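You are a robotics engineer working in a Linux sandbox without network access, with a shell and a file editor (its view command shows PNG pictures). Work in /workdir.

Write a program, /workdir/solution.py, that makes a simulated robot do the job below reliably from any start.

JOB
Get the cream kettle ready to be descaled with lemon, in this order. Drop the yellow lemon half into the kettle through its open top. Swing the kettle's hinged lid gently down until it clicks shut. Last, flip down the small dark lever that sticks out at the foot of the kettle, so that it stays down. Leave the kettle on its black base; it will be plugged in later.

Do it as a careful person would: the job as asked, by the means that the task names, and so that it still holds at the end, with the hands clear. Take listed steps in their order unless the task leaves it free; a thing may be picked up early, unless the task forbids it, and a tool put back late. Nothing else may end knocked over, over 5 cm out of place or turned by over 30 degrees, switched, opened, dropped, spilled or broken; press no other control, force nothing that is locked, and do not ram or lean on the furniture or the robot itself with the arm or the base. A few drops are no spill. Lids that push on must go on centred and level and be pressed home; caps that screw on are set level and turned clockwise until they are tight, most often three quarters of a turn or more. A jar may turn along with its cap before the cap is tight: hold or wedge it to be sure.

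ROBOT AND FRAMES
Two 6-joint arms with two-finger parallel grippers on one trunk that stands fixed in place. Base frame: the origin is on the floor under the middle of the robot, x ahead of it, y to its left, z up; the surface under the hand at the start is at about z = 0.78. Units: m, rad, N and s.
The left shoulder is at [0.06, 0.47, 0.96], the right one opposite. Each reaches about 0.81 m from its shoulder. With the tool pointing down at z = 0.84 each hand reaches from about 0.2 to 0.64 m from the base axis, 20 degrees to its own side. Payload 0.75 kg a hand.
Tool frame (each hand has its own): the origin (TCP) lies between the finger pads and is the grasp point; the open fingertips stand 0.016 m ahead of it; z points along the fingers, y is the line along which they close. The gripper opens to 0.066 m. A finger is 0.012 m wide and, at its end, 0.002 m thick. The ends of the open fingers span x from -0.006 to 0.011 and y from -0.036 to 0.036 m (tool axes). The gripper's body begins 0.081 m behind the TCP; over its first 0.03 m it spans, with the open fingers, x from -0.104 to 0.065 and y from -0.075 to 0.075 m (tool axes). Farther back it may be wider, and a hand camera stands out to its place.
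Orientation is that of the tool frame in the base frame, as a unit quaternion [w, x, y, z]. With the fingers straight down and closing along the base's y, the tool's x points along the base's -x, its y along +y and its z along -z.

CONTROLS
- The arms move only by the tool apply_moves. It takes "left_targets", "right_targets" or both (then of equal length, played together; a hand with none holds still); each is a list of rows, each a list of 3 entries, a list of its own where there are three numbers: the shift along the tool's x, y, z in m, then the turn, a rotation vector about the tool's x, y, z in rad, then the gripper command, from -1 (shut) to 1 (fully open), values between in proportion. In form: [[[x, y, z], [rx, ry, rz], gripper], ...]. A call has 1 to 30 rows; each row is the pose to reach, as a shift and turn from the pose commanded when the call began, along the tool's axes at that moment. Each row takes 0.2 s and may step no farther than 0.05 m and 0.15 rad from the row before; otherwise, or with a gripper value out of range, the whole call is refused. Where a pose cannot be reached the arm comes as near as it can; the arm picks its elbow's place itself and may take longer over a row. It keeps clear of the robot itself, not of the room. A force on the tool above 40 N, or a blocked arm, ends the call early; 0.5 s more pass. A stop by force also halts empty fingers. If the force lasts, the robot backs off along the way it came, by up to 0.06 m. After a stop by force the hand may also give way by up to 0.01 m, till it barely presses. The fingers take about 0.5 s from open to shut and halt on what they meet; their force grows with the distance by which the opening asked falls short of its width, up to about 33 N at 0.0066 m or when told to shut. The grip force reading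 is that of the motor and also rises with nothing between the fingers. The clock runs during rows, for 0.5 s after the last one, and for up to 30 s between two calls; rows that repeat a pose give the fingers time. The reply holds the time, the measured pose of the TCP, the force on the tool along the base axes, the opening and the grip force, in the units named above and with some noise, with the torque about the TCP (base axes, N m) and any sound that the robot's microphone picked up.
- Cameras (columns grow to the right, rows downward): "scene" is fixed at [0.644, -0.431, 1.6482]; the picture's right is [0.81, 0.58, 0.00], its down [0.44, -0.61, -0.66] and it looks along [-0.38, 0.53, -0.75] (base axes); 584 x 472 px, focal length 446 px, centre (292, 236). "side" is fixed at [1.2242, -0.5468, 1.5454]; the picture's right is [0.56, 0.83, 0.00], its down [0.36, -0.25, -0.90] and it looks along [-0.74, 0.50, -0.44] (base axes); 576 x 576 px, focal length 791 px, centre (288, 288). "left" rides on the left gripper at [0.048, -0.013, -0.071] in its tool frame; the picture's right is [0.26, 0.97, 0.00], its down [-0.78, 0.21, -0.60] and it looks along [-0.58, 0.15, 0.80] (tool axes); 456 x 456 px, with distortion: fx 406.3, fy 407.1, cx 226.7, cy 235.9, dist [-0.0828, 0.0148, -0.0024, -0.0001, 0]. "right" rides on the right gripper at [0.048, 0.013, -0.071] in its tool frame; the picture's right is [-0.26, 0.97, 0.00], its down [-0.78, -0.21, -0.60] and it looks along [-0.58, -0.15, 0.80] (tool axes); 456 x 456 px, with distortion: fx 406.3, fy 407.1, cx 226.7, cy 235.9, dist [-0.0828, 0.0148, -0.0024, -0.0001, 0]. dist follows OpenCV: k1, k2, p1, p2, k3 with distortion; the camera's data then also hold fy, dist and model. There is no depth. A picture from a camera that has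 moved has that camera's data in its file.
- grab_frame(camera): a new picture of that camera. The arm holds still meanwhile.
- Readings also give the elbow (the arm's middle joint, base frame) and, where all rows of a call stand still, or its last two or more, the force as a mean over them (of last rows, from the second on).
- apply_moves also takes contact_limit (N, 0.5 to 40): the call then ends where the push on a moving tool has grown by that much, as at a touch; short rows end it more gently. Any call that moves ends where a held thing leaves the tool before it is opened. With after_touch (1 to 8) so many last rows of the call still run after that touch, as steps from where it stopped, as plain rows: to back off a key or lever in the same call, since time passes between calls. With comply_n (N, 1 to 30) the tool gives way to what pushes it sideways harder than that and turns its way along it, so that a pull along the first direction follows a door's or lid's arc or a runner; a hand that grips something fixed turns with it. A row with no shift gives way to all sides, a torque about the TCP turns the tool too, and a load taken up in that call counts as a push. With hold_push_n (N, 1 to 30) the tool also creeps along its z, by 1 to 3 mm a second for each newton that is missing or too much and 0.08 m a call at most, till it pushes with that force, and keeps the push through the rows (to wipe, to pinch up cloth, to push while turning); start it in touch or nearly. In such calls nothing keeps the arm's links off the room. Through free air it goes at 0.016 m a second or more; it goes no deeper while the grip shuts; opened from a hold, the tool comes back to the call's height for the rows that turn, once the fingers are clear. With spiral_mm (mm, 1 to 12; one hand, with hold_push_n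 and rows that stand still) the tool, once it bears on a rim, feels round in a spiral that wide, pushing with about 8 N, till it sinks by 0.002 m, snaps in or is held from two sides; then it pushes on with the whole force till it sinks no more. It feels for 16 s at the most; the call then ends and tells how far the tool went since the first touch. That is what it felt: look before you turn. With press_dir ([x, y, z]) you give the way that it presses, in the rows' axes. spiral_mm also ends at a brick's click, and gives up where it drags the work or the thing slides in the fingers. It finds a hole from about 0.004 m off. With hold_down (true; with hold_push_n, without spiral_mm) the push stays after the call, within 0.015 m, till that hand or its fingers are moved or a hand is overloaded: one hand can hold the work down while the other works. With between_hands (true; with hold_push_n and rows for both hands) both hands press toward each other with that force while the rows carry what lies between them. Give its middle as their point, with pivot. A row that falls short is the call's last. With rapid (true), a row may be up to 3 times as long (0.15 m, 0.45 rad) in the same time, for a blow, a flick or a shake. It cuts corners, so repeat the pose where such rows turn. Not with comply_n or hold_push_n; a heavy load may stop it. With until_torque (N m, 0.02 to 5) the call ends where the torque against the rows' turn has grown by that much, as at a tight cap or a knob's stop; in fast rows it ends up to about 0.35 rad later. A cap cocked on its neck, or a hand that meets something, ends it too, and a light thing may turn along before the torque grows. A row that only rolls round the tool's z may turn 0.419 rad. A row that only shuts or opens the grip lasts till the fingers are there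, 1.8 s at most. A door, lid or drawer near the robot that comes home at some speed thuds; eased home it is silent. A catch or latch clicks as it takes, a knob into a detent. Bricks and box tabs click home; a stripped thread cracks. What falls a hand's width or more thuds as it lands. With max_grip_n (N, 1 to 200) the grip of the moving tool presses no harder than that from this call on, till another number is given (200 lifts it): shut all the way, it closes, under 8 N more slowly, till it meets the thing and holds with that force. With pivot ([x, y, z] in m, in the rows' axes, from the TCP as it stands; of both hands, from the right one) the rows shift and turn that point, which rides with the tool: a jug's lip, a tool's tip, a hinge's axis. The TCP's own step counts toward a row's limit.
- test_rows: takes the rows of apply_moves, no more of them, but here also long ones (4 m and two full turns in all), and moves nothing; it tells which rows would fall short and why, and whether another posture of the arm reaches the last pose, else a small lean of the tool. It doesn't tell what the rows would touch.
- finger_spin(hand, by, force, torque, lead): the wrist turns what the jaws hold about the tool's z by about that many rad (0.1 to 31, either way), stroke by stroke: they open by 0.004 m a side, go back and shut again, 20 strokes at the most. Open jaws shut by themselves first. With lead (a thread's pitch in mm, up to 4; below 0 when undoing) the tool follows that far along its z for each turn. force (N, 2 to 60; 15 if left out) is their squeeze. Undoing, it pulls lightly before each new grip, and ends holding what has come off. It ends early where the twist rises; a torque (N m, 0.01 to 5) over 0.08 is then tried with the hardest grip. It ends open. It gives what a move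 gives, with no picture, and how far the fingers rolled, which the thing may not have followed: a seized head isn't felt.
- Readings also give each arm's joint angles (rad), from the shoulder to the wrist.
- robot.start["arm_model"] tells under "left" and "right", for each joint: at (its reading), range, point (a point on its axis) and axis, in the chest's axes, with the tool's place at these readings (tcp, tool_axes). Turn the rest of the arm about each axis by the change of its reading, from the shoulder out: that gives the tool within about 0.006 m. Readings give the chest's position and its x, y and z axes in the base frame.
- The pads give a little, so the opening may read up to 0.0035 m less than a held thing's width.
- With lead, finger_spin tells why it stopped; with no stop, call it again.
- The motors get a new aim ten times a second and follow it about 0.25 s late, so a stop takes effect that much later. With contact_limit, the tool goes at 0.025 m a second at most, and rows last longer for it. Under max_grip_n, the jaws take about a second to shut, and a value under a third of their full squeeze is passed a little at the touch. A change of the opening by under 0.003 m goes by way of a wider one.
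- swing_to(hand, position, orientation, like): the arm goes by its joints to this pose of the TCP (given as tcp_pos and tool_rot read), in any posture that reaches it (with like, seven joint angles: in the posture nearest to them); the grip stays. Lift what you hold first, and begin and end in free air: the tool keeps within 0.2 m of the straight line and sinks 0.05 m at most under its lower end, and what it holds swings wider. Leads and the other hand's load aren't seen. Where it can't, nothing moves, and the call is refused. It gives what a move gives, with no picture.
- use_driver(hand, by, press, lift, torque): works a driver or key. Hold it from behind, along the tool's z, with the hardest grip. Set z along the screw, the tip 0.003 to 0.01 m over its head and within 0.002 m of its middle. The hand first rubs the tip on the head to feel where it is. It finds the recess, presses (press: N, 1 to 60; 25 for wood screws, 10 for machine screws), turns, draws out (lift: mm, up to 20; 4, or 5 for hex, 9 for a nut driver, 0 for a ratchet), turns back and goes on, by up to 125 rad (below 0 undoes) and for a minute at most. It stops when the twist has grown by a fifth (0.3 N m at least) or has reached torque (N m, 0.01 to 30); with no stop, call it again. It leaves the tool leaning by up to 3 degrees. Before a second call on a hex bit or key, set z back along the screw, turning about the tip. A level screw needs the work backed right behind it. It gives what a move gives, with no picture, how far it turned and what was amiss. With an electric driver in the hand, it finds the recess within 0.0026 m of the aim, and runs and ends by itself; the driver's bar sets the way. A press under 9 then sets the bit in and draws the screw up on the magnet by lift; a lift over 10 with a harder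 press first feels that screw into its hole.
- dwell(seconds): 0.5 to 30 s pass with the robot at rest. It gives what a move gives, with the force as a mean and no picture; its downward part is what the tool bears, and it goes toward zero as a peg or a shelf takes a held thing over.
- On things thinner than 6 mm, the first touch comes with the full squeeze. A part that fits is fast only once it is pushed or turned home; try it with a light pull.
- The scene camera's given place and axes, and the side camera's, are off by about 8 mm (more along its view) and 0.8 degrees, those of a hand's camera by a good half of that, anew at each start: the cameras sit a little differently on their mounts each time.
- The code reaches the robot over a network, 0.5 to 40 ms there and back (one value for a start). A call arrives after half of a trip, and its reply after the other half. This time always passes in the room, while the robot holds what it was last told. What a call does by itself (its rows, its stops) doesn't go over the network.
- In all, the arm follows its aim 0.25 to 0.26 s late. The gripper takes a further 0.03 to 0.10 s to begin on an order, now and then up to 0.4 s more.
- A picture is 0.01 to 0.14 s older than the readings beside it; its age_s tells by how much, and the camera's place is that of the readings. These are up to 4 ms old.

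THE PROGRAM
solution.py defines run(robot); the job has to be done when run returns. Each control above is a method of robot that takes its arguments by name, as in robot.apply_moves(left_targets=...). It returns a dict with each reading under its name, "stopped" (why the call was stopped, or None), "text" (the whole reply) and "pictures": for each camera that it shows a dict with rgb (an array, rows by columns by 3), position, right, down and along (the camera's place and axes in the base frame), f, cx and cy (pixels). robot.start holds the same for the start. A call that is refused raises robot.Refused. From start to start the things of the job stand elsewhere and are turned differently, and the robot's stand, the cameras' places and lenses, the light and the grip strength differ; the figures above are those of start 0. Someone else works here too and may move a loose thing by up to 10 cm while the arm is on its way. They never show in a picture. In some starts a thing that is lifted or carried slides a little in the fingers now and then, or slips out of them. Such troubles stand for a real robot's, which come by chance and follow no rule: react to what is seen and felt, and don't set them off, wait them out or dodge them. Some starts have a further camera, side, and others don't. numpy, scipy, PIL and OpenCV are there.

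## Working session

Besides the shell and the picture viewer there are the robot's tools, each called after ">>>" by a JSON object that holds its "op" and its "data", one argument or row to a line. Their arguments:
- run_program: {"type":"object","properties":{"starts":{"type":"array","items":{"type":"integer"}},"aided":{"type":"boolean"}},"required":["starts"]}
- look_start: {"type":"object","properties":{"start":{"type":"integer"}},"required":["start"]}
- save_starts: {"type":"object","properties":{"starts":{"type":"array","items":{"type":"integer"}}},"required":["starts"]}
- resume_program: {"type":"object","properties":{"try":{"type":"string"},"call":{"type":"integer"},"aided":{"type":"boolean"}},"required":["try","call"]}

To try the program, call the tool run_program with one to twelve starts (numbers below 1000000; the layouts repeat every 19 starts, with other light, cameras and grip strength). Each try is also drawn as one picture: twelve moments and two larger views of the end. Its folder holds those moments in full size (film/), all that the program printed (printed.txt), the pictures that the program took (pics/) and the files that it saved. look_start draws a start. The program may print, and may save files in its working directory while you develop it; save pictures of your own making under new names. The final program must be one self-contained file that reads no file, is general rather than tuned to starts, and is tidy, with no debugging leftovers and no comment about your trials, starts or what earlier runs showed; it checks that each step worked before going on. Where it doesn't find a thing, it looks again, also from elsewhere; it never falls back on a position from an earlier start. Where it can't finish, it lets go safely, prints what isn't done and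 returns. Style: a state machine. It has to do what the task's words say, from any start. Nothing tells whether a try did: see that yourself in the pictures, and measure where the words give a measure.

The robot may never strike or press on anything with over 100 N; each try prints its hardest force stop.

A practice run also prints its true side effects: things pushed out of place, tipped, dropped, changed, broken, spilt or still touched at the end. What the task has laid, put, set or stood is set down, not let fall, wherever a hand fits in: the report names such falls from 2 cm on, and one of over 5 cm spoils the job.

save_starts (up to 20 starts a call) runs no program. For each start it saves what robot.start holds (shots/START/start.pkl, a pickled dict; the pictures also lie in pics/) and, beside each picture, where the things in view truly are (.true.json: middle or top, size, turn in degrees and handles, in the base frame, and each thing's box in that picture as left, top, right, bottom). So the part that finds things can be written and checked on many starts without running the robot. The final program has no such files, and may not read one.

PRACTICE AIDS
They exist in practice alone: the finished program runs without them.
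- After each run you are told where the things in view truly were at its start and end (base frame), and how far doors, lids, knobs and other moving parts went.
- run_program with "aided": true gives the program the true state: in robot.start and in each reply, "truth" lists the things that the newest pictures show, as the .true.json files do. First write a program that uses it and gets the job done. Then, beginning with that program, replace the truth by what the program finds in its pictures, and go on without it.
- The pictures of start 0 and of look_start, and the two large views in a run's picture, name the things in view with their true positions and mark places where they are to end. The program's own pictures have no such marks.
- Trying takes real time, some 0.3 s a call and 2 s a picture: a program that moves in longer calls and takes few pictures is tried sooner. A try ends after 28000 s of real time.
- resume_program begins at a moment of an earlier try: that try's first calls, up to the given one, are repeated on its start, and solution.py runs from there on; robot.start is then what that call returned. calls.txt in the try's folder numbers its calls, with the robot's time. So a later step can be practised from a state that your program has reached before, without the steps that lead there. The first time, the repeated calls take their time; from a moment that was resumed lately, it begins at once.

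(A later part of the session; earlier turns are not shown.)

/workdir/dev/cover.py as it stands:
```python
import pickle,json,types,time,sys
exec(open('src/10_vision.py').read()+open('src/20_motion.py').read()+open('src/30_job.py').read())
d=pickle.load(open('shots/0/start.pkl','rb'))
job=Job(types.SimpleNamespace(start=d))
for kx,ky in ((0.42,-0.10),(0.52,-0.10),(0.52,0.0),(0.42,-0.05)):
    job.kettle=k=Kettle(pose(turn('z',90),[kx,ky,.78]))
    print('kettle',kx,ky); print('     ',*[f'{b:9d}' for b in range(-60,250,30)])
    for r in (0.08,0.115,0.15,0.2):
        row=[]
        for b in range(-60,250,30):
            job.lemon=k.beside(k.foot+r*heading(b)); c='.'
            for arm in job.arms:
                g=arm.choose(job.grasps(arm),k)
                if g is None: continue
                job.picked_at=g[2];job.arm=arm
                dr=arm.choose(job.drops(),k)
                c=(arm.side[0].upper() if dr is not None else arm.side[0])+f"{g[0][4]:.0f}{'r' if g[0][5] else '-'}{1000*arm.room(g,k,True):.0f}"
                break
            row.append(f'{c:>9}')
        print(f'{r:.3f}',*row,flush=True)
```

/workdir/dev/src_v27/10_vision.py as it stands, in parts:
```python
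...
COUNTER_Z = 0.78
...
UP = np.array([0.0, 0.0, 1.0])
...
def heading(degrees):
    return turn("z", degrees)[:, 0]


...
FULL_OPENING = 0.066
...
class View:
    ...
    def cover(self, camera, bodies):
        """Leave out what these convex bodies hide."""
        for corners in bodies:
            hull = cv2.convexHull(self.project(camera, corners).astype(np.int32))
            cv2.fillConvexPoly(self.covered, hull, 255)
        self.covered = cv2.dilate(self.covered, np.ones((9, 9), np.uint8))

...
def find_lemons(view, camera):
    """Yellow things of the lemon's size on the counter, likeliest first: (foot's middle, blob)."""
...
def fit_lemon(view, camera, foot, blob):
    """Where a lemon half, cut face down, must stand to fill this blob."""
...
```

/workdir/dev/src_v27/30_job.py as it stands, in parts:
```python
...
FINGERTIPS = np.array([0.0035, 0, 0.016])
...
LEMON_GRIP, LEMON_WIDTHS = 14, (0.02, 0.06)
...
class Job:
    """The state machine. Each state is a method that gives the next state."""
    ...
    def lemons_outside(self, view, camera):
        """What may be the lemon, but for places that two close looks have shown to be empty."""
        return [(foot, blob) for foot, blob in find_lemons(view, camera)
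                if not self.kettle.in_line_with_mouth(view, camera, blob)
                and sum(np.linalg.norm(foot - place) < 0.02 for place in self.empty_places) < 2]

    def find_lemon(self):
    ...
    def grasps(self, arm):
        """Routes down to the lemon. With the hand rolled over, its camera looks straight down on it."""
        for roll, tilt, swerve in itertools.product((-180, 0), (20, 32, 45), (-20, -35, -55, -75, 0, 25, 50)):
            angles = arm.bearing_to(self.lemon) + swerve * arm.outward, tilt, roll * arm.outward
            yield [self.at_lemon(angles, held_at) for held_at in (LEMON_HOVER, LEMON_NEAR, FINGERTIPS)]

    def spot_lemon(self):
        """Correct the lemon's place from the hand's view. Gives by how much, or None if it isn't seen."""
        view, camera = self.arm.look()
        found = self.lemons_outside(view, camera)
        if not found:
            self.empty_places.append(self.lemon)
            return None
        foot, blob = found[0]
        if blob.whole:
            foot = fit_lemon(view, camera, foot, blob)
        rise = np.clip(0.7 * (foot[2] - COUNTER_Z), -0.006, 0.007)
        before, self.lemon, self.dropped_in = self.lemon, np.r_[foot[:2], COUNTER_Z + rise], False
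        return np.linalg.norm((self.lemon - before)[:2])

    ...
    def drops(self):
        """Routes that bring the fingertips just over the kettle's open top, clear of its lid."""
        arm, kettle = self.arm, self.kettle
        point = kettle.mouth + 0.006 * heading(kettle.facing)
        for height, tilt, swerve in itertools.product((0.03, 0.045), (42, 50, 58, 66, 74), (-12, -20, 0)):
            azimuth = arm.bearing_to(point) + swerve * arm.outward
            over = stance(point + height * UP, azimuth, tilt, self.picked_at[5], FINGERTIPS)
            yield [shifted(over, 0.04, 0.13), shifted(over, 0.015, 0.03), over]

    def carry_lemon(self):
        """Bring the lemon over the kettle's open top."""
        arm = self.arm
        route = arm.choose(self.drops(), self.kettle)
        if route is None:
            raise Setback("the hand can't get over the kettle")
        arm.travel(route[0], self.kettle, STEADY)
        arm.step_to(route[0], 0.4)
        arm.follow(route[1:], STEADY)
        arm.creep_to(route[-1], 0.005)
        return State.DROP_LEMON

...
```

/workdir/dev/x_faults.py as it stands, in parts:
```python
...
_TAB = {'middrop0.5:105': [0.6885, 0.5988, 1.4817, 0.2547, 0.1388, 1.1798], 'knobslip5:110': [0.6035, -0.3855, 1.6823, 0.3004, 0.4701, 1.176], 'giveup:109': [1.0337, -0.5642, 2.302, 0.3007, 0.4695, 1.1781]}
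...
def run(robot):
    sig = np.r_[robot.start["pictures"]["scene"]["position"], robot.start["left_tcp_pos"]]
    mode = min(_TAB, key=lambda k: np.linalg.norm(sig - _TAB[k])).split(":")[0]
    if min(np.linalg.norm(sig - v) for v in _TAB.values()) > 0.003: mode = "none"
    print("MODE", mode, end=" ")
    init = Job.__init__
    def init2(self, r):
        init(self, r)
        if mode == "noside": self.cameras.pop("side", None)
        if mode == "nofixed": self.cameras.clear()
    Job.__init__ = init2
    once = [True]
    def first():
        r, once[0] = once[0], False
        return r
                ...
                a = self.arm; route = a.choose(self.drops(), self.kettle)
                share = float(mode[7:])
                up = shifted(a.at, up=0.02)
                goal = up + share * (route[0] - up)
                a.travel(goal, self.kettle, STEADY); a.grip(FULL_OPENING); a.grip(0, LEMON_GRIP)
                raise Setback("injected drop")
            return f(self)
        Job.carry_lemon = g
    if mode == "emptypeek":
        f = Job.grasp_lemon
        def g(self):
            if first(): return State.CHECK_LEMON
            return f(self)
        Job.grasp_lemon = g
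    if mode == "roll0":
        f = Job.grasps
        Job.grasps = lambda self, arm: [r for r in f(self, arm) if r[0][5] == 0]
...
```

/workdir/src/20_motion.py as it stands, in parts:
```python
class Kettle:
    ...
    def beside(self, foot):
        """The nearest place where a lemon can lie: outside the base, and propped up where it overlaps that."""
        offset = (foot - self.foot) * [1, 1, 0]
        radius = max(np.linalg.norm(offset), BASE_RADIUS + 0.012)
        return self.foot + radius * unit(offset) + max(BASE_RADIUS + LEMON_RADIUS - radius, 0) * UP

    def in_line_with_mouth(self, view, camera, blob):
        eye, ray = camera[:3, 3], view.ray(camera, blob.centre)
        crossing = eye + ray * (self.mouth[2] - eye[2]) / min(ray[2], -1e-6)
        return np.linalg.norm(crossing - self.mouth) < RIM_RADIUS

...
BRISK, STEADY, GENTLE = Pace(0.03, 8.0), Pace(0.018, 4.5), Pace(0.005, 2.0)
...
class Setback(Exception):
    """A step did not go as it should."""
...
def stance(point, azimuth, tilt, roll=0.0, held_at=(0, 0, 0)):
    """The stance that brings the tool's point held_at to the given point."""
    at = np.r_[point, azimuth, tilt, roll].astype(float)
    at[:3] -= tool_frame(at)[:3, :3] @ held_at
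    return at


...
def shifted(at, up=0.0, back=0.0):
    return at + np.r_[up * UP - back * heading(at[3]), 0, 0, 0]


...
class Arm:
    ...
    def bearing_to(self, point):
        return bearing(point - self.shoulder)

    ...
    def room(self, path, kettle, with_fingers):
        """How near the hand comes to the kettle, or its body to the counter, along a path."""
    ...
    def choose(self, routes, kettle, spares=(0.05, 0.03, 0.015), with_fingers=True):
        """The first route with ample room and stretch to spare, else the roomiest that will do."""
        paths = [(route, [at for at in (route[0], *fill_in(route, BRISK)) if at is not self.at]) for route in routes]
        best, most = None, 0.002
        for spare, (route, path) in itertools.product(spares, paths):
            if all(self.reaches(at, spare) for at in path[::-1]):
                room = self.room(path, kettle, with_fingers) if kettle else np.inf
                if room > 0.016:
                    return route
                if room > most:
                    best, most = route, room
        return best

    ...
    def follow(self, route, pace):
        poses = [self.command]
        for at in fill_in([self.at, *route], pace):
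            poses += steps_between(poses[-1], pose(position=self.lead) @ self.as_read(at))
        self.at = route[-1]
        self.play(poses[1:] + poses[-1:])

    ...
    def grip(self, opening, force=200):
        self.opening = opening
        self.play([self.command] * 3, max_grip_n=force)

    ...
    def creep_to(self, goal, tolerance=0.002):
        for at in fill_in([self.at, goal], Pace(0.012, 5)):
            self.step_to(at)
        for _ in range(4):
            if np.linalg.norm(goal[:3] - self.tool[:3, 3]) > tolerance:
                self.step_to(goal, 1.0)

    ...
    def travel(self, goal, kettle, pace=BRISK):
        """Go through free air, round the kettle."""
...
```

```bash
cd /workdir; python - <<'EOF'
p='src/20_motion.py'; s=open(p).read()
old='''        """The first route with ample room and stretch to spare, else the roomiest that will do."""'''
new='''        """The first route with ample room and stretch to spare, else the first that is nearly the roomiest."""'''
assert old in s; s=s.replace(old,new)
old='''                    best, most = route, room
'''
assert old in s; s=s.replace(old,'''                    best, most = route, room + 0.004
''')
open(p,'w').write(s)
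p='src/30_job.py'; s=open(p).read()
def rep(old,new):
    global s
    assert s.count(old)==1, old
    s=s.replace(old,new)
rep('''        return [(foot, blob) for foot, blob in find_lemons(view, camera)
                if not self.kettle.in_line_with_mouth(view, camera, blob)
                and sum(np.linalg.norm(foot - place) < 0.02 for place in self.empty_places) < 2]
''','''        found = [(self.kettle.beside(foot), blob) for foot, blob in find_lemons(view, camera)
                 if not self.kettle.in_line_with_mouth(view, camera, blob)]
        return [(foot, blob) for foot, blob in found
                if sum(np.linalg.norm(foot - place) < 0.02 for place in self.empty_places) < 2]
''')
rep('''        for roll, tilt, swerve in itertools.product((-180, 0), (20, 32, 45), (-20, -35, -55, -75, 0, 25, 50)):
''','''        swerves = (-20, -35, -10, -45, -60, -75, 0, 10, 20, 35, 50, 65)
        for roll, tilt, swerve in itertools.product((-180, 180, 0), (20, 32, 45), swerves):
''')
rep('''        if blob.whole:
            foot = fit_lemon(view, camera, foot, blob)
        rise = np.clip(0.7 * (foot[2] - COUNTER_Z), -0.006, 0.007)
        before, self.lemon, self.dropped_in = self.lemon, np.r_[foot[:2], COUNTER_Z + rise], False
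''','''        if blob.whole:
            fitted = fit_lemon(view, camera, foot, blob)
            foot = self.kettle.beside(fitted) + np.clip(0.7 * (fitted[2] - COUNTER_Z), -0.006, 0.007) * UP
        before, self.lemon, self.dropped_in = self.lemon, foot, False
''')
rep('''        for height, tilt, swerve in itertools.product((0.03, 0.045), (42, 50, 58, 66, 74), (-12, -20, 0)):
            azimuth = arm.bearing_to(point) + swerve * arm.outward
            over = stance(point + height * UP, azimuth, tilt, self.picked_at[5], FINGERTIPS)
            yield [shifted(over, 0.04, 0.13), shifted(over, 0.015, 0.03), over]
''','''        for swerves, roll in (((-12, -20, 0), self.picked_at[5]), ((15, 45, 60), 0.75 * self.picked_at[5])):
            for height, tilt, swerve in itertools.product((0.03, 0.045), (42, 50, 58, 66, 74), swerves):
                azimuth = arm.bearing_to(point) + swerve * arm.outward
                over = stance(point + height * UP, azimuth, tilt, roll, FINGERTIPS)
                yield [shifted(over, 0.04, 0.13), shifted(over, 0.015, 0.03), over]
''')
open(p,'w').write(s)
s=open('dev/cover.py').read()
s=s.replace('''f"{g[0][4]:.0f}{'r' if g[0][5] else '-'}{1000*arm.room(g,k,True):.0f}"''','''f"{g[0][4]:.0f}{'-' if not g[0][5] else 'r' if g[0][5]*arm.outward<0 else 'R'}{1000*arm.room(g,k,True):.0f}"+(f"/{(dr[0][3]-arm.bearing_to(k.foot))*arm.outward:.0f},{1000*arm.room(dr,k,True):.0f}" if dr else "")''').replace(':9d',':14d').replace(':>9',':>14').replace('range(-60,250,30)','(-60,-30,30,60,90,105,120,135,150,180,210,240)')
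open('dev/cover.py','w').write(s)
EOF
time python dev/cover.py
```

```text
kettle 0.42 -0.1
                 -60            -30             30             60             90            105            120            135            150            180            210            240
0.080          r45r2              .              .   L45r8/-12,29  L32r12/-12,29  L32r13/-12,29   L32r9/-12,29    L20R8/15,24   L32R12/15,24    L45R5/15,24   R32R13/60,20    R45-4/60,10
0.115   R45-11/60,10          r32r3              .  L45-20/-12,29  L32r24/-12,29  L32r26/-12,29  L32r16/-12,29   L20R20/15,24   L20R17/15,24  L45-17/-12,29   R20R16/60,20          r32r7
0.150         r32r18         r20r17  L45-17/-12,29  L32r29/-12,29  L20r41/-12,29  L20r47/-12,29  L20r47/-12,29  L20r37/-12,29  L20r24/-12,29  L32r16/-12,29  L45-12/-12,29         r20r24
0.200         r20r18         r20r43  L45-29/-12,29  L32r29/-12,29  L20r58/-12,29  L20r58/-12,29  L20r58/-12,29  L20r58/-12,29  L20r58/-12,29  L20r48/-12,29  L45-19/-12,29         r20r57
kettle 0.52 -0.1
                 -60            -30             30             60             90            105            120            135            150            180            210            240
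0.080              .              .              .              .  L45-14/-12,25   L32r9/-12,25  L32r13/-12,25   L32R12/15,17   L32R11/15,17    L45R8/15,17   R32R13/60,17          r45r2
0.115    R45-6/60,17              .              .   L45-2/-12,25  L45-21/-12,25  L32r22/-12,25  L32r21/-12,25  L32r16/-12,25   L32R18/15,17  L45-13/-12,25   R20R18/60,17   R45-14/60,17
0.150   R45-18/60,17   R45-17/60,17              .  L45-28/-12,25  L32r29/-12,25  L20r49/-12,25  L20r50/-12,25  L20r41/-12,25  L20r30/-12,25  L32r16/-12,25   L45-8/-12,25         r20r22
0.200         r32r29         r32r26              .  L45-29/-12,25  L20r58/-12,25  L20r58/-12,25  L20r58/-12,25  L20r58/-12,25  L20r58/-12,25  L32r29/-12,25  L45-21/-12,25         r20r53
kettle 0.52 0.0
                 -60            -30             30             60             90            105            120            135            150            180            210            240
0.080              .              .              .              .  L32r10/-12,30  L32r13/-12,30  L32r12/-12,30   L20r7/-12,30   L32R12/15,18    L32R3/15,18         r45-13          r45r5
0.115              .              .              .  L45-13/-12,29  L32r16/-12,30  L32r17/-12,30  L20r19/-12,30  L20r18/-12,30   L20R19/15,18  L45-16/-12,29   L45-6/-12,29          r32r8
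0.150         r45-27              .   L45-8/-12,29  L32r21/-12,30  L20r36/-12,30  L20r47/-12,30  L20r53/-12,30  L20r45/-12,30  L20r35/-12,30  L20r17/-12,30  L45-16/-12,29         r20r24
0.200         r32r28         r45-20  L45-29/-12,29  L32r29/-12,30  L20r58/-12,30  L20r58/-12,30  L20r58/-12,30  L20r58/-12,30  L20r58/-12,30  L20r51/-12,30  L32r16/-12,30         r20r58
kettle 0.42 -0.05
                 -60            -30             30             60             90            105            120            135            150            180            210            240
0.080          r45r6              .              .  L45-13/-12,30  L32r10/-12,30  L32r11/-12,30  L32r11/-12,30   L32R12/15,17  L45-11/-12,30    L32R6/15,17   R32R11/60,17          r45r5
0.115    R45-16/60,7          r20r4              .  L32r18/-12,30  L32r22/-12,30  L32r24/-12,30  L32r18/-12,30   L20R20/15,17   L20R18/15,17  L45-18/-12,30   L45-9/-12,30          r32r8
0.150         r20r19         r32r16  L45-17/-12,30  L20r22/-12,30  L20r39/-12,30  L20r48/-12,30  L20r49/-12,30  L20r38/-12,30  L20r26/-12,30  L20r16/-12,30  L45-12/-12,30         r20r23
0.200         r20r21         r32r29  L45-29/-12,30  L20r58/-12,30  L20r58/-12,30  L20r58/-12,30  L20r58/-12,30  L20r58/-12,30  L20r58/-12,30  L20r48/-12,30   L32R19/15,17         r20r58
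real	2m16.108s
user	2m14.989s
sys	0m0.297s
```

```bash
cd /workdir; python - <<'EOF'
p='src/30_job.py'; s=open(p).read()
old=s[s.index("        for swerves, roll in (((-12"):s.index("    def carry_lemon")]
new='''        rolls, swerves = self.picked_at[5] * np.array([1, 0.75, 0.5, 0]), (-12, -20, 0, 15, 45, 60)
        for roll, height, tilt, swerve in itertools.product(rolls, (0.03, 0.045), (42, 50, 58, 66, 74), swerves):
            azimuth = arm.bearing_to(point) + swerve * arm.outward
            over = stance(point + height * UP, azimuth, tilt, roll, FINGERTIPS)
            yield [shifted(over, 0.04, 0.13), shifted(over, 0.015, 0.03), over]

'''
open(p,'w').write(s.replace(old,new))
s=open('dev/mkfaults.py').read()
s=s.replace('''    print("MODE", mode, end=" ")
''','''    if min(np.linalg.norm(sig - v) for v in _TAB.values()) > 0.003: mode = "none"
    print("MODE", mode, end=" ")
''')
s=s.replace('''    if mode == "emptypeek":''','''    if mode.startswith("lean"):
        f = Job.carry_lemon
        def g(self):
            if first():
                a, k = self.arm, self.kettle; b = float(mode[4:])
                self.lemon = k.foot + 0.098 * heading(b) + 0.03 * UP
                route = a.choose(self.grasps(a), k)
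                a.travel(route[0], k, STEADY); a.follow(route[1:2], STEADY); a.creep_to(route[2], 0.003)
                a.grip(FULL_OPENING); a.follow(route[1::-1], STEADY)
                raise Setback("injected lean")
            return f(self)
        Job.carry_lemon = g
    if mode.startswith("late"):
        f = Job.carry_lemon
        def g(self):
            if first():
                a = self.arm; route = a.choose(self.drops(), self.kettle)
                a.travel(route[0], self.kettle, STEADY)
                a.follow([route[0] + float(mode[4:]) * (route[1] - route[0])], STEADY); a.grip(FULL_OPENING); a.grip(0, LEMON_GRIP)
                raise Setback("injected drop")
            return f(self)
        Job.carry_lemon = g
    if mode.startswith("put"):
        f = Job.carry_lemon
        def g(self):
            if first():
                a, k = self.arm, self.kettle; b, r = map(float, mode[3:].split("r"))
                spot = k.foot + r * heading(b) + 0.05 * UP
                route = a.choose([[shifted(stance(spot, a.bearing_to(spot) + s, t, ro, FINGERTIPS), u) for u in (0.1, 0)] for ro in (-180, -140) for t in (32, 45, 60) for s in (-20, -10, 0, 15)], k)
                a.travel(route[0], k, STEADY); a.follow(route[1:], STEADY)
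                a.grip(FULL_OPENING); a.follow(route[:1], STEADY)
                raise Setback("injected put")
            return f(self)
        Job.carry_lemon = g
    if mode == "emptypeek":''')
open('dev/mkfaults.py','w').write(s)
EOF
ls shots | sort -n | tr '\n' ' '; python dev/mkfaults.py 110=lean100 111=lean150 112=lean120 113=late0.2 114=late0.45 115=late0.33; dev/build.sh dev/x_faults.py
```

```text
0 1 2 3 4 5 6 7 8 9 10 11 12 13 14 15 16 17 18 100 101 102 103 104 105 106 107 108 109 110 111 112 113 114 115 116 117 118 119 120 121 122 123 124 125 126 127 128 129 130 131 132 133 134 135 136 137 138 139 1448 solution.py
```

>>> {"op": "run_program", "data": {
  "starts": [110,111,112,113,114,115],
  "aided": true
}}

```text
start 110: the program ran to its end; ended at 210 s after 138 calls; force stops 0; side effects: none; picture: runs/028_start110/film.png
truly, at the start (base frame, m): lemon half middle [0.357, 0.13, 0.797], turned -33.0 degrees; kettle middle [0.42, -0.131, 0.894], turned -90.0 degrees; kettle lid middle [0.421, -0.153, 1.052], turned to 81.8 degrees (shut 0.0, open 82.0); kettle switch middle [0.323, -0.156, 0.818], turned to 0.0 degrees (shut 0.0, open 14.0); kettle base cord middle [0.401, -0.301, 0.789]; kettle base plug middle [0.388, -0.43, 0.801], turned -90.0 degrees; kettle base middle [0.42, -0.1, 0.791], turned -90.0 degrees; honey jar middle [0.57, 0.77, 1.378], turned 0.0 degrees
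truly, at the end (base frame, m): lemon half middle [0.452, -0.123, 0.827], turned 2.0 degrees; kettle middle [0.415, -0.128, 0.894], turned -93.0 degrees; kettle lid middle [0.417, -0.1, 0.995], turned to -0.0 degrees (shut 0.0, open 82.0); kettle switch middle [0.319, -0.147, 0.809], turned to 14.0 degrees (shut 0.0, open 14.0); kettle base plug middle [0.388, -0.43, 0.801], turned -90.0 degrees; kettle base cord middle [0.401, -0.301, 0.788]; black grape middle [0.56, 0.441, 0.791], turned 67.0 degrees; black grape middle [0.565, 0.414, 0.79], turned -174.0 degrees; black grape middle [0.574, 0.39, 0.791], turned -83.0 degrees; ice cube middle [0.553, -0.317, 0.792], turned 148.0 degrees; black grape middle [0.578, 0.457, 0.79], turned 144.0 degrees; ice cube middle [0.566, -0.352, 0.792], turned 147.0 degrees
truly, parts that move: kettle lid turns from 0 (shut) to 82 (open) degrees: 81.8 at the start, -0 to 82 on the way, -0 at the end; kettle switch turns from 0 (shut) to 14 (open) degrees: 0 at the start, 0 to 14 on the way, 14 at the end
MODE lean100 CARRY_LEMON: injected lean
maxF 29.8 find_kettle find_lemon reach_lemon grasp_lemon reach_lemon grasp_lemon recover find_lemon reach_lemon grasp_lemon carry_lemon drop_lemon check_lemon [LID] [LEVER]

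start 111: the program ran to its end; ended at 210 s after 115 calls; force stops 1, the hardest at 40 N; side effects: none; picture: runs/028_start111/film.png
truly, at the start (base frame, m): lemon half middle [0.454, 0.151, 0.797], turned -174.0 degrees; kettle middle [0.42, -0.081, 0.894], turned -90.0 degrees; kettle lid middle [0.421, -0.103, 1.052], turned to 81.8 degrees (shut 0.0, open 82.0); kettle switch middle [0.323, -0.106, 0.818], turned to 0.0 degrees (shut 0.0, open 14.0); kettle base middle [0.42, -0.05, 0.791], turned -90.0 degrees; kettle base cord middle [0.401, -0.251, 0.789]
truly, at the end (base frame, m): lemon half middle [0.393, -0.012, 0.826], turned -122.0 degrees; kettle middle [0.418, -0.079, 0.894], turned -92.0 degrees; kettle lid middle [0.42, -0.051, 0.995], turned to -0.0 degrees (shut 0.0, open 82.0); kettle switch middle [0.322, -0.099, 0.809], turned to 14.0 degrees (shut 0.0, open 14.0); kettle base plug middle [0.388, -0.38, 0.801], turned -90.0 degrees; kettle base cord middle [0.401, -0.251, 0.789]
truly, parts that move: kettle lid turns from 0 (shut) to 82 (open) degrees: 81.8 at the start, -0 to 81.8 on the way, -0 at the end; kettle switch turns from 0 (shut) to 14 (open) degrees: 0 at the start, 0 to 14 on the way, 14 at the end; right table drawer slides from 0 (shut) to 320 (open) mm: 0 at the start, 0 to 0 on the way, 0 at the end
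MODE lean150 CARRY_LEMON: the left arm stopped: stopped in row 2 (left hand): the force on the tool passed its limit at 40 N (the readings are from after the stop); the commanded pose is now the measured one
maxF 32.3 find_kettle find_lemon reach_lemon grasp_lemon recover carry_lemon drop_lemon check_lemon [LID] [LEVER]

start 112: the program ran to its end; ended at 199 s after 127 calls; force stops 0; side effects: none; picture: runs/028_start112/film.png
truly, at the start (base frame, m): lemon half middle [0.355, 0.241, 0.797], turned -48.0 degrees; kettle middle [0.42, -0.081, 0.894], turned -90.0 degrees; kettle lid middle [0.421, -0.103, 1.052], turned to 81.8 degrees (shut 0.0, open 82.0); kettle switch middle [0.323, -0.106, 0.818], turned to 0.0 degrees (shut 0.0, open 14.0); kettle base cord middle [0.401, -0.251, 0.789]; kettle base plug middle [0.388, -0.38, 0.801], turned -90.0 degrees; kettle base middle [0.42, -0.05, 0.791], turned -90.0 degrees
truly, at the end (base frame, m): lemon half middle [0.417, -0.06, 0.826], turned 149.0 degrees; kettle middle [0.419, -0.081, 0.894], turned -91.0 degrees; kettle lid middle [0.42, -0.053, 0.995], turned to -0.0 degrees (shut 0.0, open 82.0); kettle switch middle [0.323, -0.102, 0.809], turned to 14.0 degrees (shut 0.0, open 14.0); kettle base plug middle [0.388, -0.38, 0.801], turned -90.0 degrees; kettle base cord middle [0.401, -0.251, 0.789]
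truly, parts that move: kettle lid turns from 0 (shut) to 82 (open) degrees: 81.8 at the start, -0 to 82 on the way, -0 at the end; kettle switch turns from 0 (shut) to 14 (open) degrees: 0 at the start, 0 to 14 on the way, 14 at the end
MODE lean120 CARRY_LEMON: injected lean
maxF 23.0 find_kettle find_lemon reach_lemon grasp_lemon recover find_lemon reach_lemon grasp_lemon carry_lemon drop_lemon check_lemon [LID] [LEVER]

start 113: the program ran to its end; ended at 225 s after 143 calls; force stops 0; side effects: none; picture: runs/028_start113/film.png
truly, at the start (base frame, m): lemon half middle [0.353, 0.095, 0.797], turned -163.0 degrees; kettle middle [0.42, -0.082, 0.894], turned -90.0 degrees; kettle lid middle [0.421, -0.103, 1.052], turned to 81.8 degrees (shut 0.0, open 82.0); kettle switch middle [0.323, -0.106, 0.818], turned to 0.0 degrees (shut 0.0, open 14.0); kettle base cord middle [0.401, -0.251, 0.789]; kettle base middle [0.42, -0.05, 0.791], turned -90.0 degrees
truly, at the end (base frame, m): lemon half middle [0.422, -0.042, 0.827], turned -158.0 degrees; kettle middle [0.418, -0.079, 0.894], turned -92.0 degrees; kettle lid middle [0.42, -0.051, 0.995], turned to -0.0 degrees (shut 0.0, open 82.0); kettle switch middle [0.322, -0.099, 0.809], turned to 14.0 degrees (shut 0.0, open 14.0); kettle base plug middle [0.388, -0.38, 0.801], turned -90.0 degrees; kettle base cord middle [0.401, -0.251, 0.788]
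truly, parts that move: kettle lid turns from 0 (shut) to 82 (open) degrees: 81.8 at the start, -0 to 81.8 on the way, -0 at the end; kettle switch turns from 0 (shut) to 14 (open) degrees: 0 at the start, 0 to 14 on the way, 14 at the end; right table drawer slides from 0 (shut) to 320 (open) mm: 0 at the start, 0 to 0 on the way, 0 at the end
MODE late0.2 CARRY_LEMON: injected drop
CARRY_LEMON: the left arm stopped: stopped in row 8 (left hand): the held thing left the tool; the commanded pose is now the measured one
maxF 25.5 find_kettle find_lemon reach_lemon grasp_lemon recover find_lemon reach_lemon grasp_lemon carry_lemon recover find_lemon reach_lemon grasp_lemon carry_lemon drop_lemon check_lemon [LID] [LEVER]

start 114: the program ran to its end; ended at 186 s after 117 calls; force stops 0; side effects: none; picture: runs/028_start114/film.png
truly, at the start (base frame, m): lemon half middle [0.487, 0.147, 0.797], turned 91.0 degrees; kettle middle [0.47, -0.132, 0.894], turned -90.0 degrees; kettle lid middle [0.471, -0.153, 1.052], turned to 81.8 degrees (shut 0.0, open 82.0); kettle switch middle [0.373, -0.156, 0.818], turned to 0.0 degrees (shut 0.0, open 14.0); kettle base cord middle [0.451, -0.301, 0.789]; kettle base middle [0.47, -0.1, 0.791], turned -90.0 degrees
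truly, at the end (base frame, m): lemon half middle [0.479, -0.106, 0.827], turned 82.0 degrees; kettle middle [0.469, -0.13, 0.894], turned -91.0 degrees; kettle lid middle [0.471, -0.102, 0.995], turned to -0.0 degrees (shut 0.0, open 82.0); kettle switch middle [0.373, -0.151, 0.809], turned to 14.0 degrees (shut 0.0, open 14.0); kettle base plug middle [0.438, -0.43, 0.801], turned -90.0 degrees; kettle base cord middle [0.451, -0.301, 0.789]
truly, parts that move: kettle lid turns from 0 (shut) to 82 (open) degrees: 81.8 at the start, -0 to 81.8 on the way, -0 at the end; kettle switch turns from 0 (shut) to 14 (open) degrees: 0 at the start, 0 to 14 on the way, 14 at the end; right table drawer slides from 0 (shut) to 320 (open) mm: 0 at the start, 0 to 0 on the way, 0 at the end
MODE late0.45 CARRY_LEMON: the left arm stopped: stopped in row 16 (left hand): the held thing left the tool; the commanded pose is now the measured one
maxF 25.7 find_kettle find_lemon reach_lemon grasp_lemon recover find_lemon reach_lemon grasp_lemon carry_lemon drop_lemon check_lemon [LID] [LEVER]

start 115: the program ran to its end; ended at 212 s after 128 calls; force stops 0; side effects: none; picture: runs/028_start115/film.png
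truly, at the start (base frame, m): lemon half middle [0.459, 0.249, 0.797], turned -152.0 degrees; kettle middle [0.47, -0.082, 0.894], turned -90.0 degrees; kettle lid middle [0.471, -0.103, 1.052], turned to 81.8 degrees (shut 0.0, open 82.0); kettle switch middle [0.373, -0.106, 0.818], turned to 0.0 degrees (shut 0.0, open 14.0); ribbed glass middle [0.4, 0.82, 1.388], turned -90.0 degrees
truly, at the end (base frame, m): lemon half middle [0.451, -0.032, 0.826], turned -144.0 degrees; kettle middle [0.468, -0.078, 0.894], turned -92.0 degrees; kettle lid middle [0.469, -0.051, 0.995], turned to -0.0 degrees (shut 0.0, open 82.0); kettle switch middle [0.371, -0.098, 0.809], turned to 14.0 degrees (shut 0.0, open 14.0); kettle base plug middle [0.438, -0.38, 0.801], turned -90.0 degrees; kettle base cord middle [0.451, -0.251, 0.789]
truly, parts that move: kettle lid turns from 0 (shut) to 82 (open) degrees: 81.8 at the start, -0 to 82 on the way, -0 at the end; kettle switch turns from 0 (shut) to 14 (open) degrees: 0 at the start, 0 to 14 on the way, 14 at the end; right table drawer slides from 0 (shut) to 320 (open) mm: 0 at the start, 0 to 0 on the way, 0 at the end
MODE late0.33 CARRY_LEMON: injected drop
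maxF 25.8 find_kettle find_lemon reach_lemon grasp_lemon reach_lemon grasp_lemon recover find_lemon reach_lemon grasp_lemon carry_lemon drop_lemon check_lemon [LID] [LEVER]
```

```bash
cd /workdir; awk '/== grasp_lemon/{f=1} /== check_lid/{f=0} f' runs/028_start111/log.txt | cut -c1-260; for s in 110 112 113 114 115; do echo "--- $s"; grep -E "^==|half=|lemon ray|w=0.0[345]" runs/028_start$s/log.txt | awk '/== recover/{f=1} /== drop_lemon/{f=0} f' | sed 's/ kettle=.*//' | cut -c1-170 | awk '!/w=0.0[345]/ || !seen++ {print} /==/ {seen=0}'; done
```

```text
== grasp_lemon
 18 t=34.2 l n=6 p=[0.46   0.1513 0.839 ] miss=[0.5 0.1 2.1] lead=[0. 0. 0.] ang=[ -59.   20. -180.] w=0.066 gf=0.0 F=[2.4, -1.7, 6.3] 
 19 ['left'] half=[0.454, 0.151, 0.797]/0 kettle=[0.42, -0.081, 0.894]/0 lid=[0.42, -0.124, 1.072]/81.8 switch=[0.323, -0.106, 0.818]/0.0
    lemon ray [0.465 0.144 0.78 ] fit [0.4621 0.1457 0.7766] area 14790
 20 t=35.3 l n=3 p=[0.4589 0.1532 0.8277] miss=[0.3 1.  0.5] lead=[-1.1  0.4 -1.7] ang=[ -59.   20. -180.] w=0.066 gf=0.0 F=[2.7, -3.0, 5.6] 
 21 t=36.5 l n=3 p=[0.4574 0.1543 0.8191] miss=[-0.3  1.   1.6] lead=[-1.1  0.3 -1.7] ang=[ -59.   20. -180.] w=0.066 gf=0.0 F=[2.5, -1.9, 6.1] 
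 22 t=37.8 l n=4 p=[0.458  0.1539 0.8066] miss=[0.3 0.6 0.1] lead=[-1.1  0.1 -2.3] ang=[ -59.   20. -180.] w=0.066 gf=0.0 F=[1.1, -3.0, 5.5] 
 23 t=39.1 l n=4 p=[0.4575 0.1542 0.7957] miss=[-0.2  0.9  0.2] lead=[-1.1  0.1 -2.3] ang=[ -59.   20. -180.] w=0.066 gf=0.1 F=[3.1, -3.3, 4.9] 
 24 t=40.0 l n=2 p=[0.4564 0.1551 0.795 ] miss=[-1.3  1.8 -0.5] lead=[0. 0. 2.] ang=[ -59.   20. -180.] w=0.066 gf=0.1 F=[-5.6, 2.6, 0.6] 
 25 t=42.2 l n=3 p=[0.4567 0.1556 0.7948] miss=[-1.   2.3 -0.7] lead=[0. 0. 2.] ang=[ -59.   20. -180.] w=0.0457 gf=11.7 F=[-2.0, 0.7, 2.1] 
 26 t=43.5 l n=4 p=[0.4539 0.1575 0.8232] miss=[ -3.8   4.2 -22.3] lead=[0. 0. 0.] ang=[ -59.   20. -180.] w=0.0457 gf=11.5 F=[-1.5, 1.2, -9.3] 
 27 t=51.5 l n=30 p=[0.4055 0.1041 0.8646] miss=[ 89.3  93.1 -79.3] lead=[0. 0. 0.] ang=[-40.  32. 180.] w=0.0457 gf=11.1 F=[8.8, -8.3, -5.2] 
 28 t=58.1 l n=30 p=[0.3544 0.0529 0.8981] miss=[ 38.2  41.9 -45.8] lead=[0. 0. 0.] ang=[-40.  32. 180.] w=0.0446 gf=11.4 F=[-0.1, 1.6, -9.4] 
 29 t=63.0 l n=22 p=[0.317  0.0148 0.9251] miss=[  0.8   3.8 -18.8] lead=[0. 0. 0.] ang=[-40.  32. 180.] w=0.0436 gf=11.9 F=[-1.3, 4.3, -7.2] 
 30 t=64.7 l n=6 p=[0.3244 0.0049 0.865 ] miss=[0.  0.7 0.5] lead=[0. 0. 0.] ang=[-40.  32. 180.] w=0.0436 gf=11.5 F=[-1.0, -2.5, 5.0] 
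 31 t=65.8 l n=3 p=[0.3247 0.0046 0.8542] miss=[-0.8  1.4 -0.6] lead=[0. 0. 0.] ang=[-40.  32. 180.] w=0.0432 gf=11.0 F=[-2.3, 0.2, 6.2] 
 32 t=66.9 l n=3 p=[0.3251 0.0039 0.8439] miss=[-1.6  1.6 -1.2] lead=[ 0.  -0.4  0. ] ang=[-40.  32. 180.] w=0.0431 gf=10.9 F=[-3.6, 3.7, 3.9] 
 33 t=68.5 l n=3 p=[0.3275 0.0034 0.8328] miss=[-0.3  2.1 -2.6] lead=[ 0.6 -1.1  0.3] ang=[-40.  32. 180.] w=0.0428 gf=11.9 F=[-2.8, 1.8, 6.6] 
 34 t=69.6 l n=3 p=[0.326  0.0017 0.8296] miss=[-2.9  1.3  3.8] lead=[ 0.6 -2.1  1.8] ang=[-40.  32. 180.] w=0.0428 gf=11.6 F=[-11.9, 13.6, 15.9] 
 35 t=70.5 l n=2 p=[0.3258 0.0011 0.8285] miss=[-3.1  0.7  2.7] lead=[ 2.8 -2.6 -1.2] ang=[-40.  32. 180.] w=0.044 gf=12.6 F=[-16.4, 19.4, 19.9] 
 36 t=71.6 l n=2 p=[3.249e-01 7.000e-04 8.273e-01] miss=[-4.   0.3  1.5] lead=[ 5.1 -2.6 -3.2] ang=[-40.  32. 180.] w=0.0429 gf=11.4 F=[-0.9, -0.5, 1.8] stopped in row 2 (left hand): the force on the tool passed its limit at 40 N (the readings are from after t
== recover
 37 t=73.1 l n=5 p=[3.247e-01 8.000e-04 8.272e-01] miss=[-0.2  0.1 -0.1] lead=[0. 0. 0.] ang=[-39.  32. 181.] w=0.0426 gf=11.1 F=[0.2, -2.0, 1.1]  stops so far: 1, the hardest at 40 N
== carry_lemon
 38 t=79.9 l n=30 p=[0.3336 0.0151 1.0596] miss=[-33.2 -67.  -11. ] lead=[0. 0. 0.] ang=[ -67.   42. -180.] w=0.0426 gf=11.1 F=[7.7, -17.2, 5.1]  stops so far: 1, the hardest at 40 N
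 39 t=86.6 l n=30 p=[0.3489 0.0454 1.0608] miss=[-17.9 -36.7  -9.8] lead=[0. 0. 0.] ang=[ -67.   42. -180.] w=0.0425 gf=11.1 F=[9.4, -15.3, 3.6]  stops so far: 1, the hardest at 40 N
 40 t=93.1 l n=30 p=[0.3649 0.0764 1.0618] miss=[-1.9 -5.7 -8.8] lead=[0. 0. 0.] ang=[ -67.   42. -180.] w=0.0425 gf=10.6 F=[11.0, -12.5, 3.5]  stops so far: 1, the hardest at 40 N
 41 t=95.0 l n=7 p=[0.3687 0.0808 1.0625] miss=[ 1.9 -1.3 -8.1] lead=[0. 0. 0.] ang=[ -67.   42. -180.] w=0.0425 gf=10.7 F=[9.6, -11.6, 1.0]  stops so far: 1, the hardest at 40 N
 42 t=96.0 l n=2 p=[0.3675 0.0813 1.0633] miss=[ 0.7 -0.8 -7.3] lead=[-0.4  0.2  2.9] ang=[ -67.   42. -180.] w=0.0425 gf=10.7 F=[5.8, -8.5, -1.4]  stops so far: 1, the hardest at 40 N
 43 t=98.3 l n=9 p=[ 0.4173 -0.0343  1.0358] miss=[-0.1  3.4  5.2] lead=[-0.4  0.2  2.9] ang=[ -67.   42. -180.] w=0.0425 gf=10.4 F=[-11.9, 16.0, -6.4]  stops so far: 1, the hardest at 40 N
 44 t=99.2 l n=2 p=[ 0.4166 -0.0358  1.0324] miss=[-0.8  1.9  1.8] lead=[-0.4 -1.9 -0.6] ang=[ -67.   42. -180.] w=0.0425 gf=10.5 F=[-10.3, 13.6, -3.7]  stops so far: 1, the hardest at 40 N
== drop_lemon
 45 ['left'] half=[0.419, -0.043, 1.027]/75 kettle=[0.421, -0.082, 0.894]/0 lid=[0.421, -0.125, 1.072]/81.8 switch=[0.324, -0.106, 0.818]/0.0
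 46 t=100.6 l n=3 p=[ 0.4167 -0.0372  1.0339] miss=[-0.7  0.5  3.3] lead=[-0.4 -1.9 -0.6] ang=[ -67.   42. -180.] w=0.0661 gf=0.1 F=[-11.7, 15.1, -5.0]  heard: thud stops so far: 1, the hardest at 40 N
== check_lemon
 47 t=102.1 l n=5 p=[ 0.4051 -0.0399  1.0117] miss=[ -0.5  -2.4 -13.7] lead=[0. 0. 0.] ang=[ -67.   58. -175.] w=0.0661 gf=0.0 F=[11.9, -14.3, -1.9]  stops so far: 1, the hardest at 40 N
 48 ['left'] half=[0.394, -0.016, 0.826]/148 kettle=[0.421, -0.082, 0.894]/0 lid=[0.421, -0.125, 1.072]/81.8 switch=[0.324, -0.106, 0.818]/0.0
    fit05 q=0.50 shift=[-2.7  3.6  2.8] turn=[-0.2  1.2 -1.5]
    yellow share 0.094
--- 110
== recover
== find_lemon
 50 ['scene'] half=[0.407, 0.008, 0.809]/40
 51 ['side'] half=[0.407, 0.008, 0.809]/40
== reach_lemon
 53 ['left'] half=[0.407, 0.008, 0.809]/40
 55 ['left'] half=[0.407, 0.008, 0.809]/40
    lemon ray [0.3946 0.0008 0.7931] fit [0.3966 0.0041 0.8023] area 9281
 57 ['left'] half=[0.407, 0.008, 0.809]/40
    lemon ray [0.3959 0.0022 0.7919] fit [0.3958 0.0045 0.8022] area 10236
== grasp_lemon
 59 ['left'] half=[0.407, 0.008, 0.809]/40
    lemon ray [0.3958 0.0021 0.792 ] fit [0.3962 0.0039 0.8011] area 18651
 66 t=95.8 l n=3 p=[0.3913 0.0177 0.8096] miss=[-1.8  2.8 -3.4] lead=[0.  0.  4.8] ang=[ -74.   32. -180.] w=0.0475 gf=12.2 F=[-4.2, 2.4, 0.6] 
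== carry_lemon
 68 t=100.4 l n=13 p=[0.366  0.0387 1.0474] miss=[  2.1  -3.6 -21.2] lead=[0. 0. 0.] ang=[ -70.   50. -180.] w=0.0475 gf=12.1 F=[9.8, -13.4, -0.8] 
--- 112
== recover
== find_lemon
 39 ['scene'] half=[0.332, 0.079, 0.796]/145
 40 ['side'] half=[0.332, 0.079, 0.796]/145
== reach_lemon
 42 ['left'] half=[0.332, 0.079, 0.796]/145
 44 ['left'] half=[0.332, 0.079, 0.796]/145
    lemon ray [0.3311 0.1013 0.78  ] fit [0.332  0.1007 0.8008] area 8548
== grasp_lemon
 46 ['left'] half=[0.332, 0.079, 0.796]/145
    lemon ray [0.3297 0.0989 0.78  ] fit [0.3309 0.0989 0.8018] area 20798
 52 t=82.0 l n=3 p=[0.3262 0.1084 0.8047] miss=[-2.1  1.1 -0.1] lead=[0. 0. 2.] ang=[ -73.   20. -180.] w=0.0443 gf=11.3 F=[-5.0, 7.6, -0.4] 
== carry_lemon
 54 t=86.8 l n=14 p=[0.3651 0.1006 1.0561] miss=[ -0.4   0.9 -14.5] lead=[0. 0. 0.] ang=[ -66.   42. -180.] w=0.0441 gf=10.8 F=[1.7, -3.0, -6.9] 
--- 113
== recover
== find_lemon
 35 ['scene'] half=[0.384, 0.057, 0.797]/0
 36 ['side'] half=[0.384, 0.057, 0.797]/0
== reach_lemon
 38 ['left'] half=[0.384, 0.057, 0.797]/0
 40 ['left'] half=[0.384, 0.057, 0.797]/0
    lemon ray [0.3831 0.0502 0.7816] fit [0.3827 0.0505 0.7889] area 8451
== grasp_lemon
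 42 ['left'] half=[0.384, 0.057, 0.797]/0
    lemon ray [0.386  0.0505 0.7823] fit [0.3853 0.0508 0.7873] area 18290
 49 t=78.4 l n=3 p=[0.3832 0.063  0.8028] miss=[1.7 1.3 0.2] lead=[0.  0.  4.3] ang=[ -71.   32. -180.] w=0.0459 gf=12.4 F=[4.8, -4.5, 1.2] 
== carry_lemon
== recover
== find_lemon
 56 ['scene'] half=[0.384, 0.062, 0.797]/0
 57 ['side'] half=[0.384, 0.062, 0.797]/0
== reach_lemon
 59 ['left'] half=[0.384, 0.062, 0.797]/0
 61 ['left'] half=[0.384, 0.062, 0.797]/0
    lemon ray [0.3816 0.0556 0.78  ] fit [0.3808 0.0551 0.7847] area 8200
== grasp_lemon
 63 ['left'] half=[0.384, 0.062, 0.797]/0
    lemon ray [0.3841 0.0566 0.78  ] fit [0.3833 0.0563 0.7828] area 18291
 70 t=105.9 l n=3 p=[0.3787 0.0664 0.7977] miss=[-0.7 -0.6  0. ] lead=[0.  0.  4.2] ang=[ -70.   32. -180.] w=0.0471 gf=12.3 F=[-5.8, 4.5, 3.2] 
== carry_lemon
 72 t=110.7 l n=14 p=[0.365  0.0801 1.0482] miss=[ -1.4  -1.7 -22.4] lead=[0. 0. 0.] ang=[ -67.   42. -180.] w=0.0471 gf=12.6 F=[-0.2, -1.3, -10.6] 
--- 114
== recover
== find_lemon
 32 ['scene'] half=[0.43, 0.013, 0.797]/0
 33 ['side'] half=[0.43, 0.013, 0.797]/0
== reach_lemon
 35 ['left'] half=[0.43, 0.013, 0.797]/0
 37 ['left'] half=[0.43, 0.013, 0.797]/0
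    lemon ray [0.435  0.0111 0.78  ] fit [0.4344 0.0102 0.7805] area 8108
== grasp_lemon
 39 ['left'] half=[0.43, 0.013, 0.797]/0
    lemon ray [0.435  0.0107 0.78  ] fit [0.4338 0.01   0.7798] area 19535
 45 t=69.7 l n=3 p=[0.4289 0.022  0.7946] miss=[-1.3  1.2 -0.9] lead=[0. 0. 5.] ang=[ -72.   32. -180.] w=0.0465 gf=13.1 F=[5.2, -5.4, 1.1] 
== carry_lemon
 47 t=75.0 l n=14 p=[0.4136 0.0345 1.0471] miss=[  0.7  -0.9 -19.4] lead=[0. 0. 0.] ang=[ -66.   58. -180.] w=0.0465 gf=12.3 F=[7.8, -6.3, -3.9] 
--- 115
== recover
== find_lemon
 42 ['scene'] half=[0.41, 0.091, 0.796]/145
 43 ['side'] half=[0.41, 0.091, 0.796]/145
== reach_lemon
 45 ['left'] half=[0.41, 0.091, 0.796]/145
 47 ['left'] half=[0.41, 0.091, 0.796]/145
    lemon ray [0.4183 0.076  0.78  ] fit [0.4184 0.0755 0.8031] area 9782
== grasp_lemon
 49 ['left'] half=[0.41, 0.091, 0.796]/145
    lemon ray [0.4184 0.077  0.78  ] fit [0.4193 0.0764 0.8019] area 21741
 55 t=92.6 l n=3 p=[0.4175 0.0863 0.8045] miss=[ 1.5  1.8 -0.3] lead=[0. 0. 2.] ang=[ -68.   20. -180.] w=0.0462 gf=12.8 F=[1.3, -0.9, 4.1] 
== carry_lemon
 57 t=97.3 l n=13 p=[0.4112 0.0739 1.0469] miss=[  0.5  -0.9 -21.7] lead=[0. 0. 0.] ang=[ -64.   50. -180.] w=0.0453 gf=12.1 F=[2.4, -4.4, -6.7] 
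```

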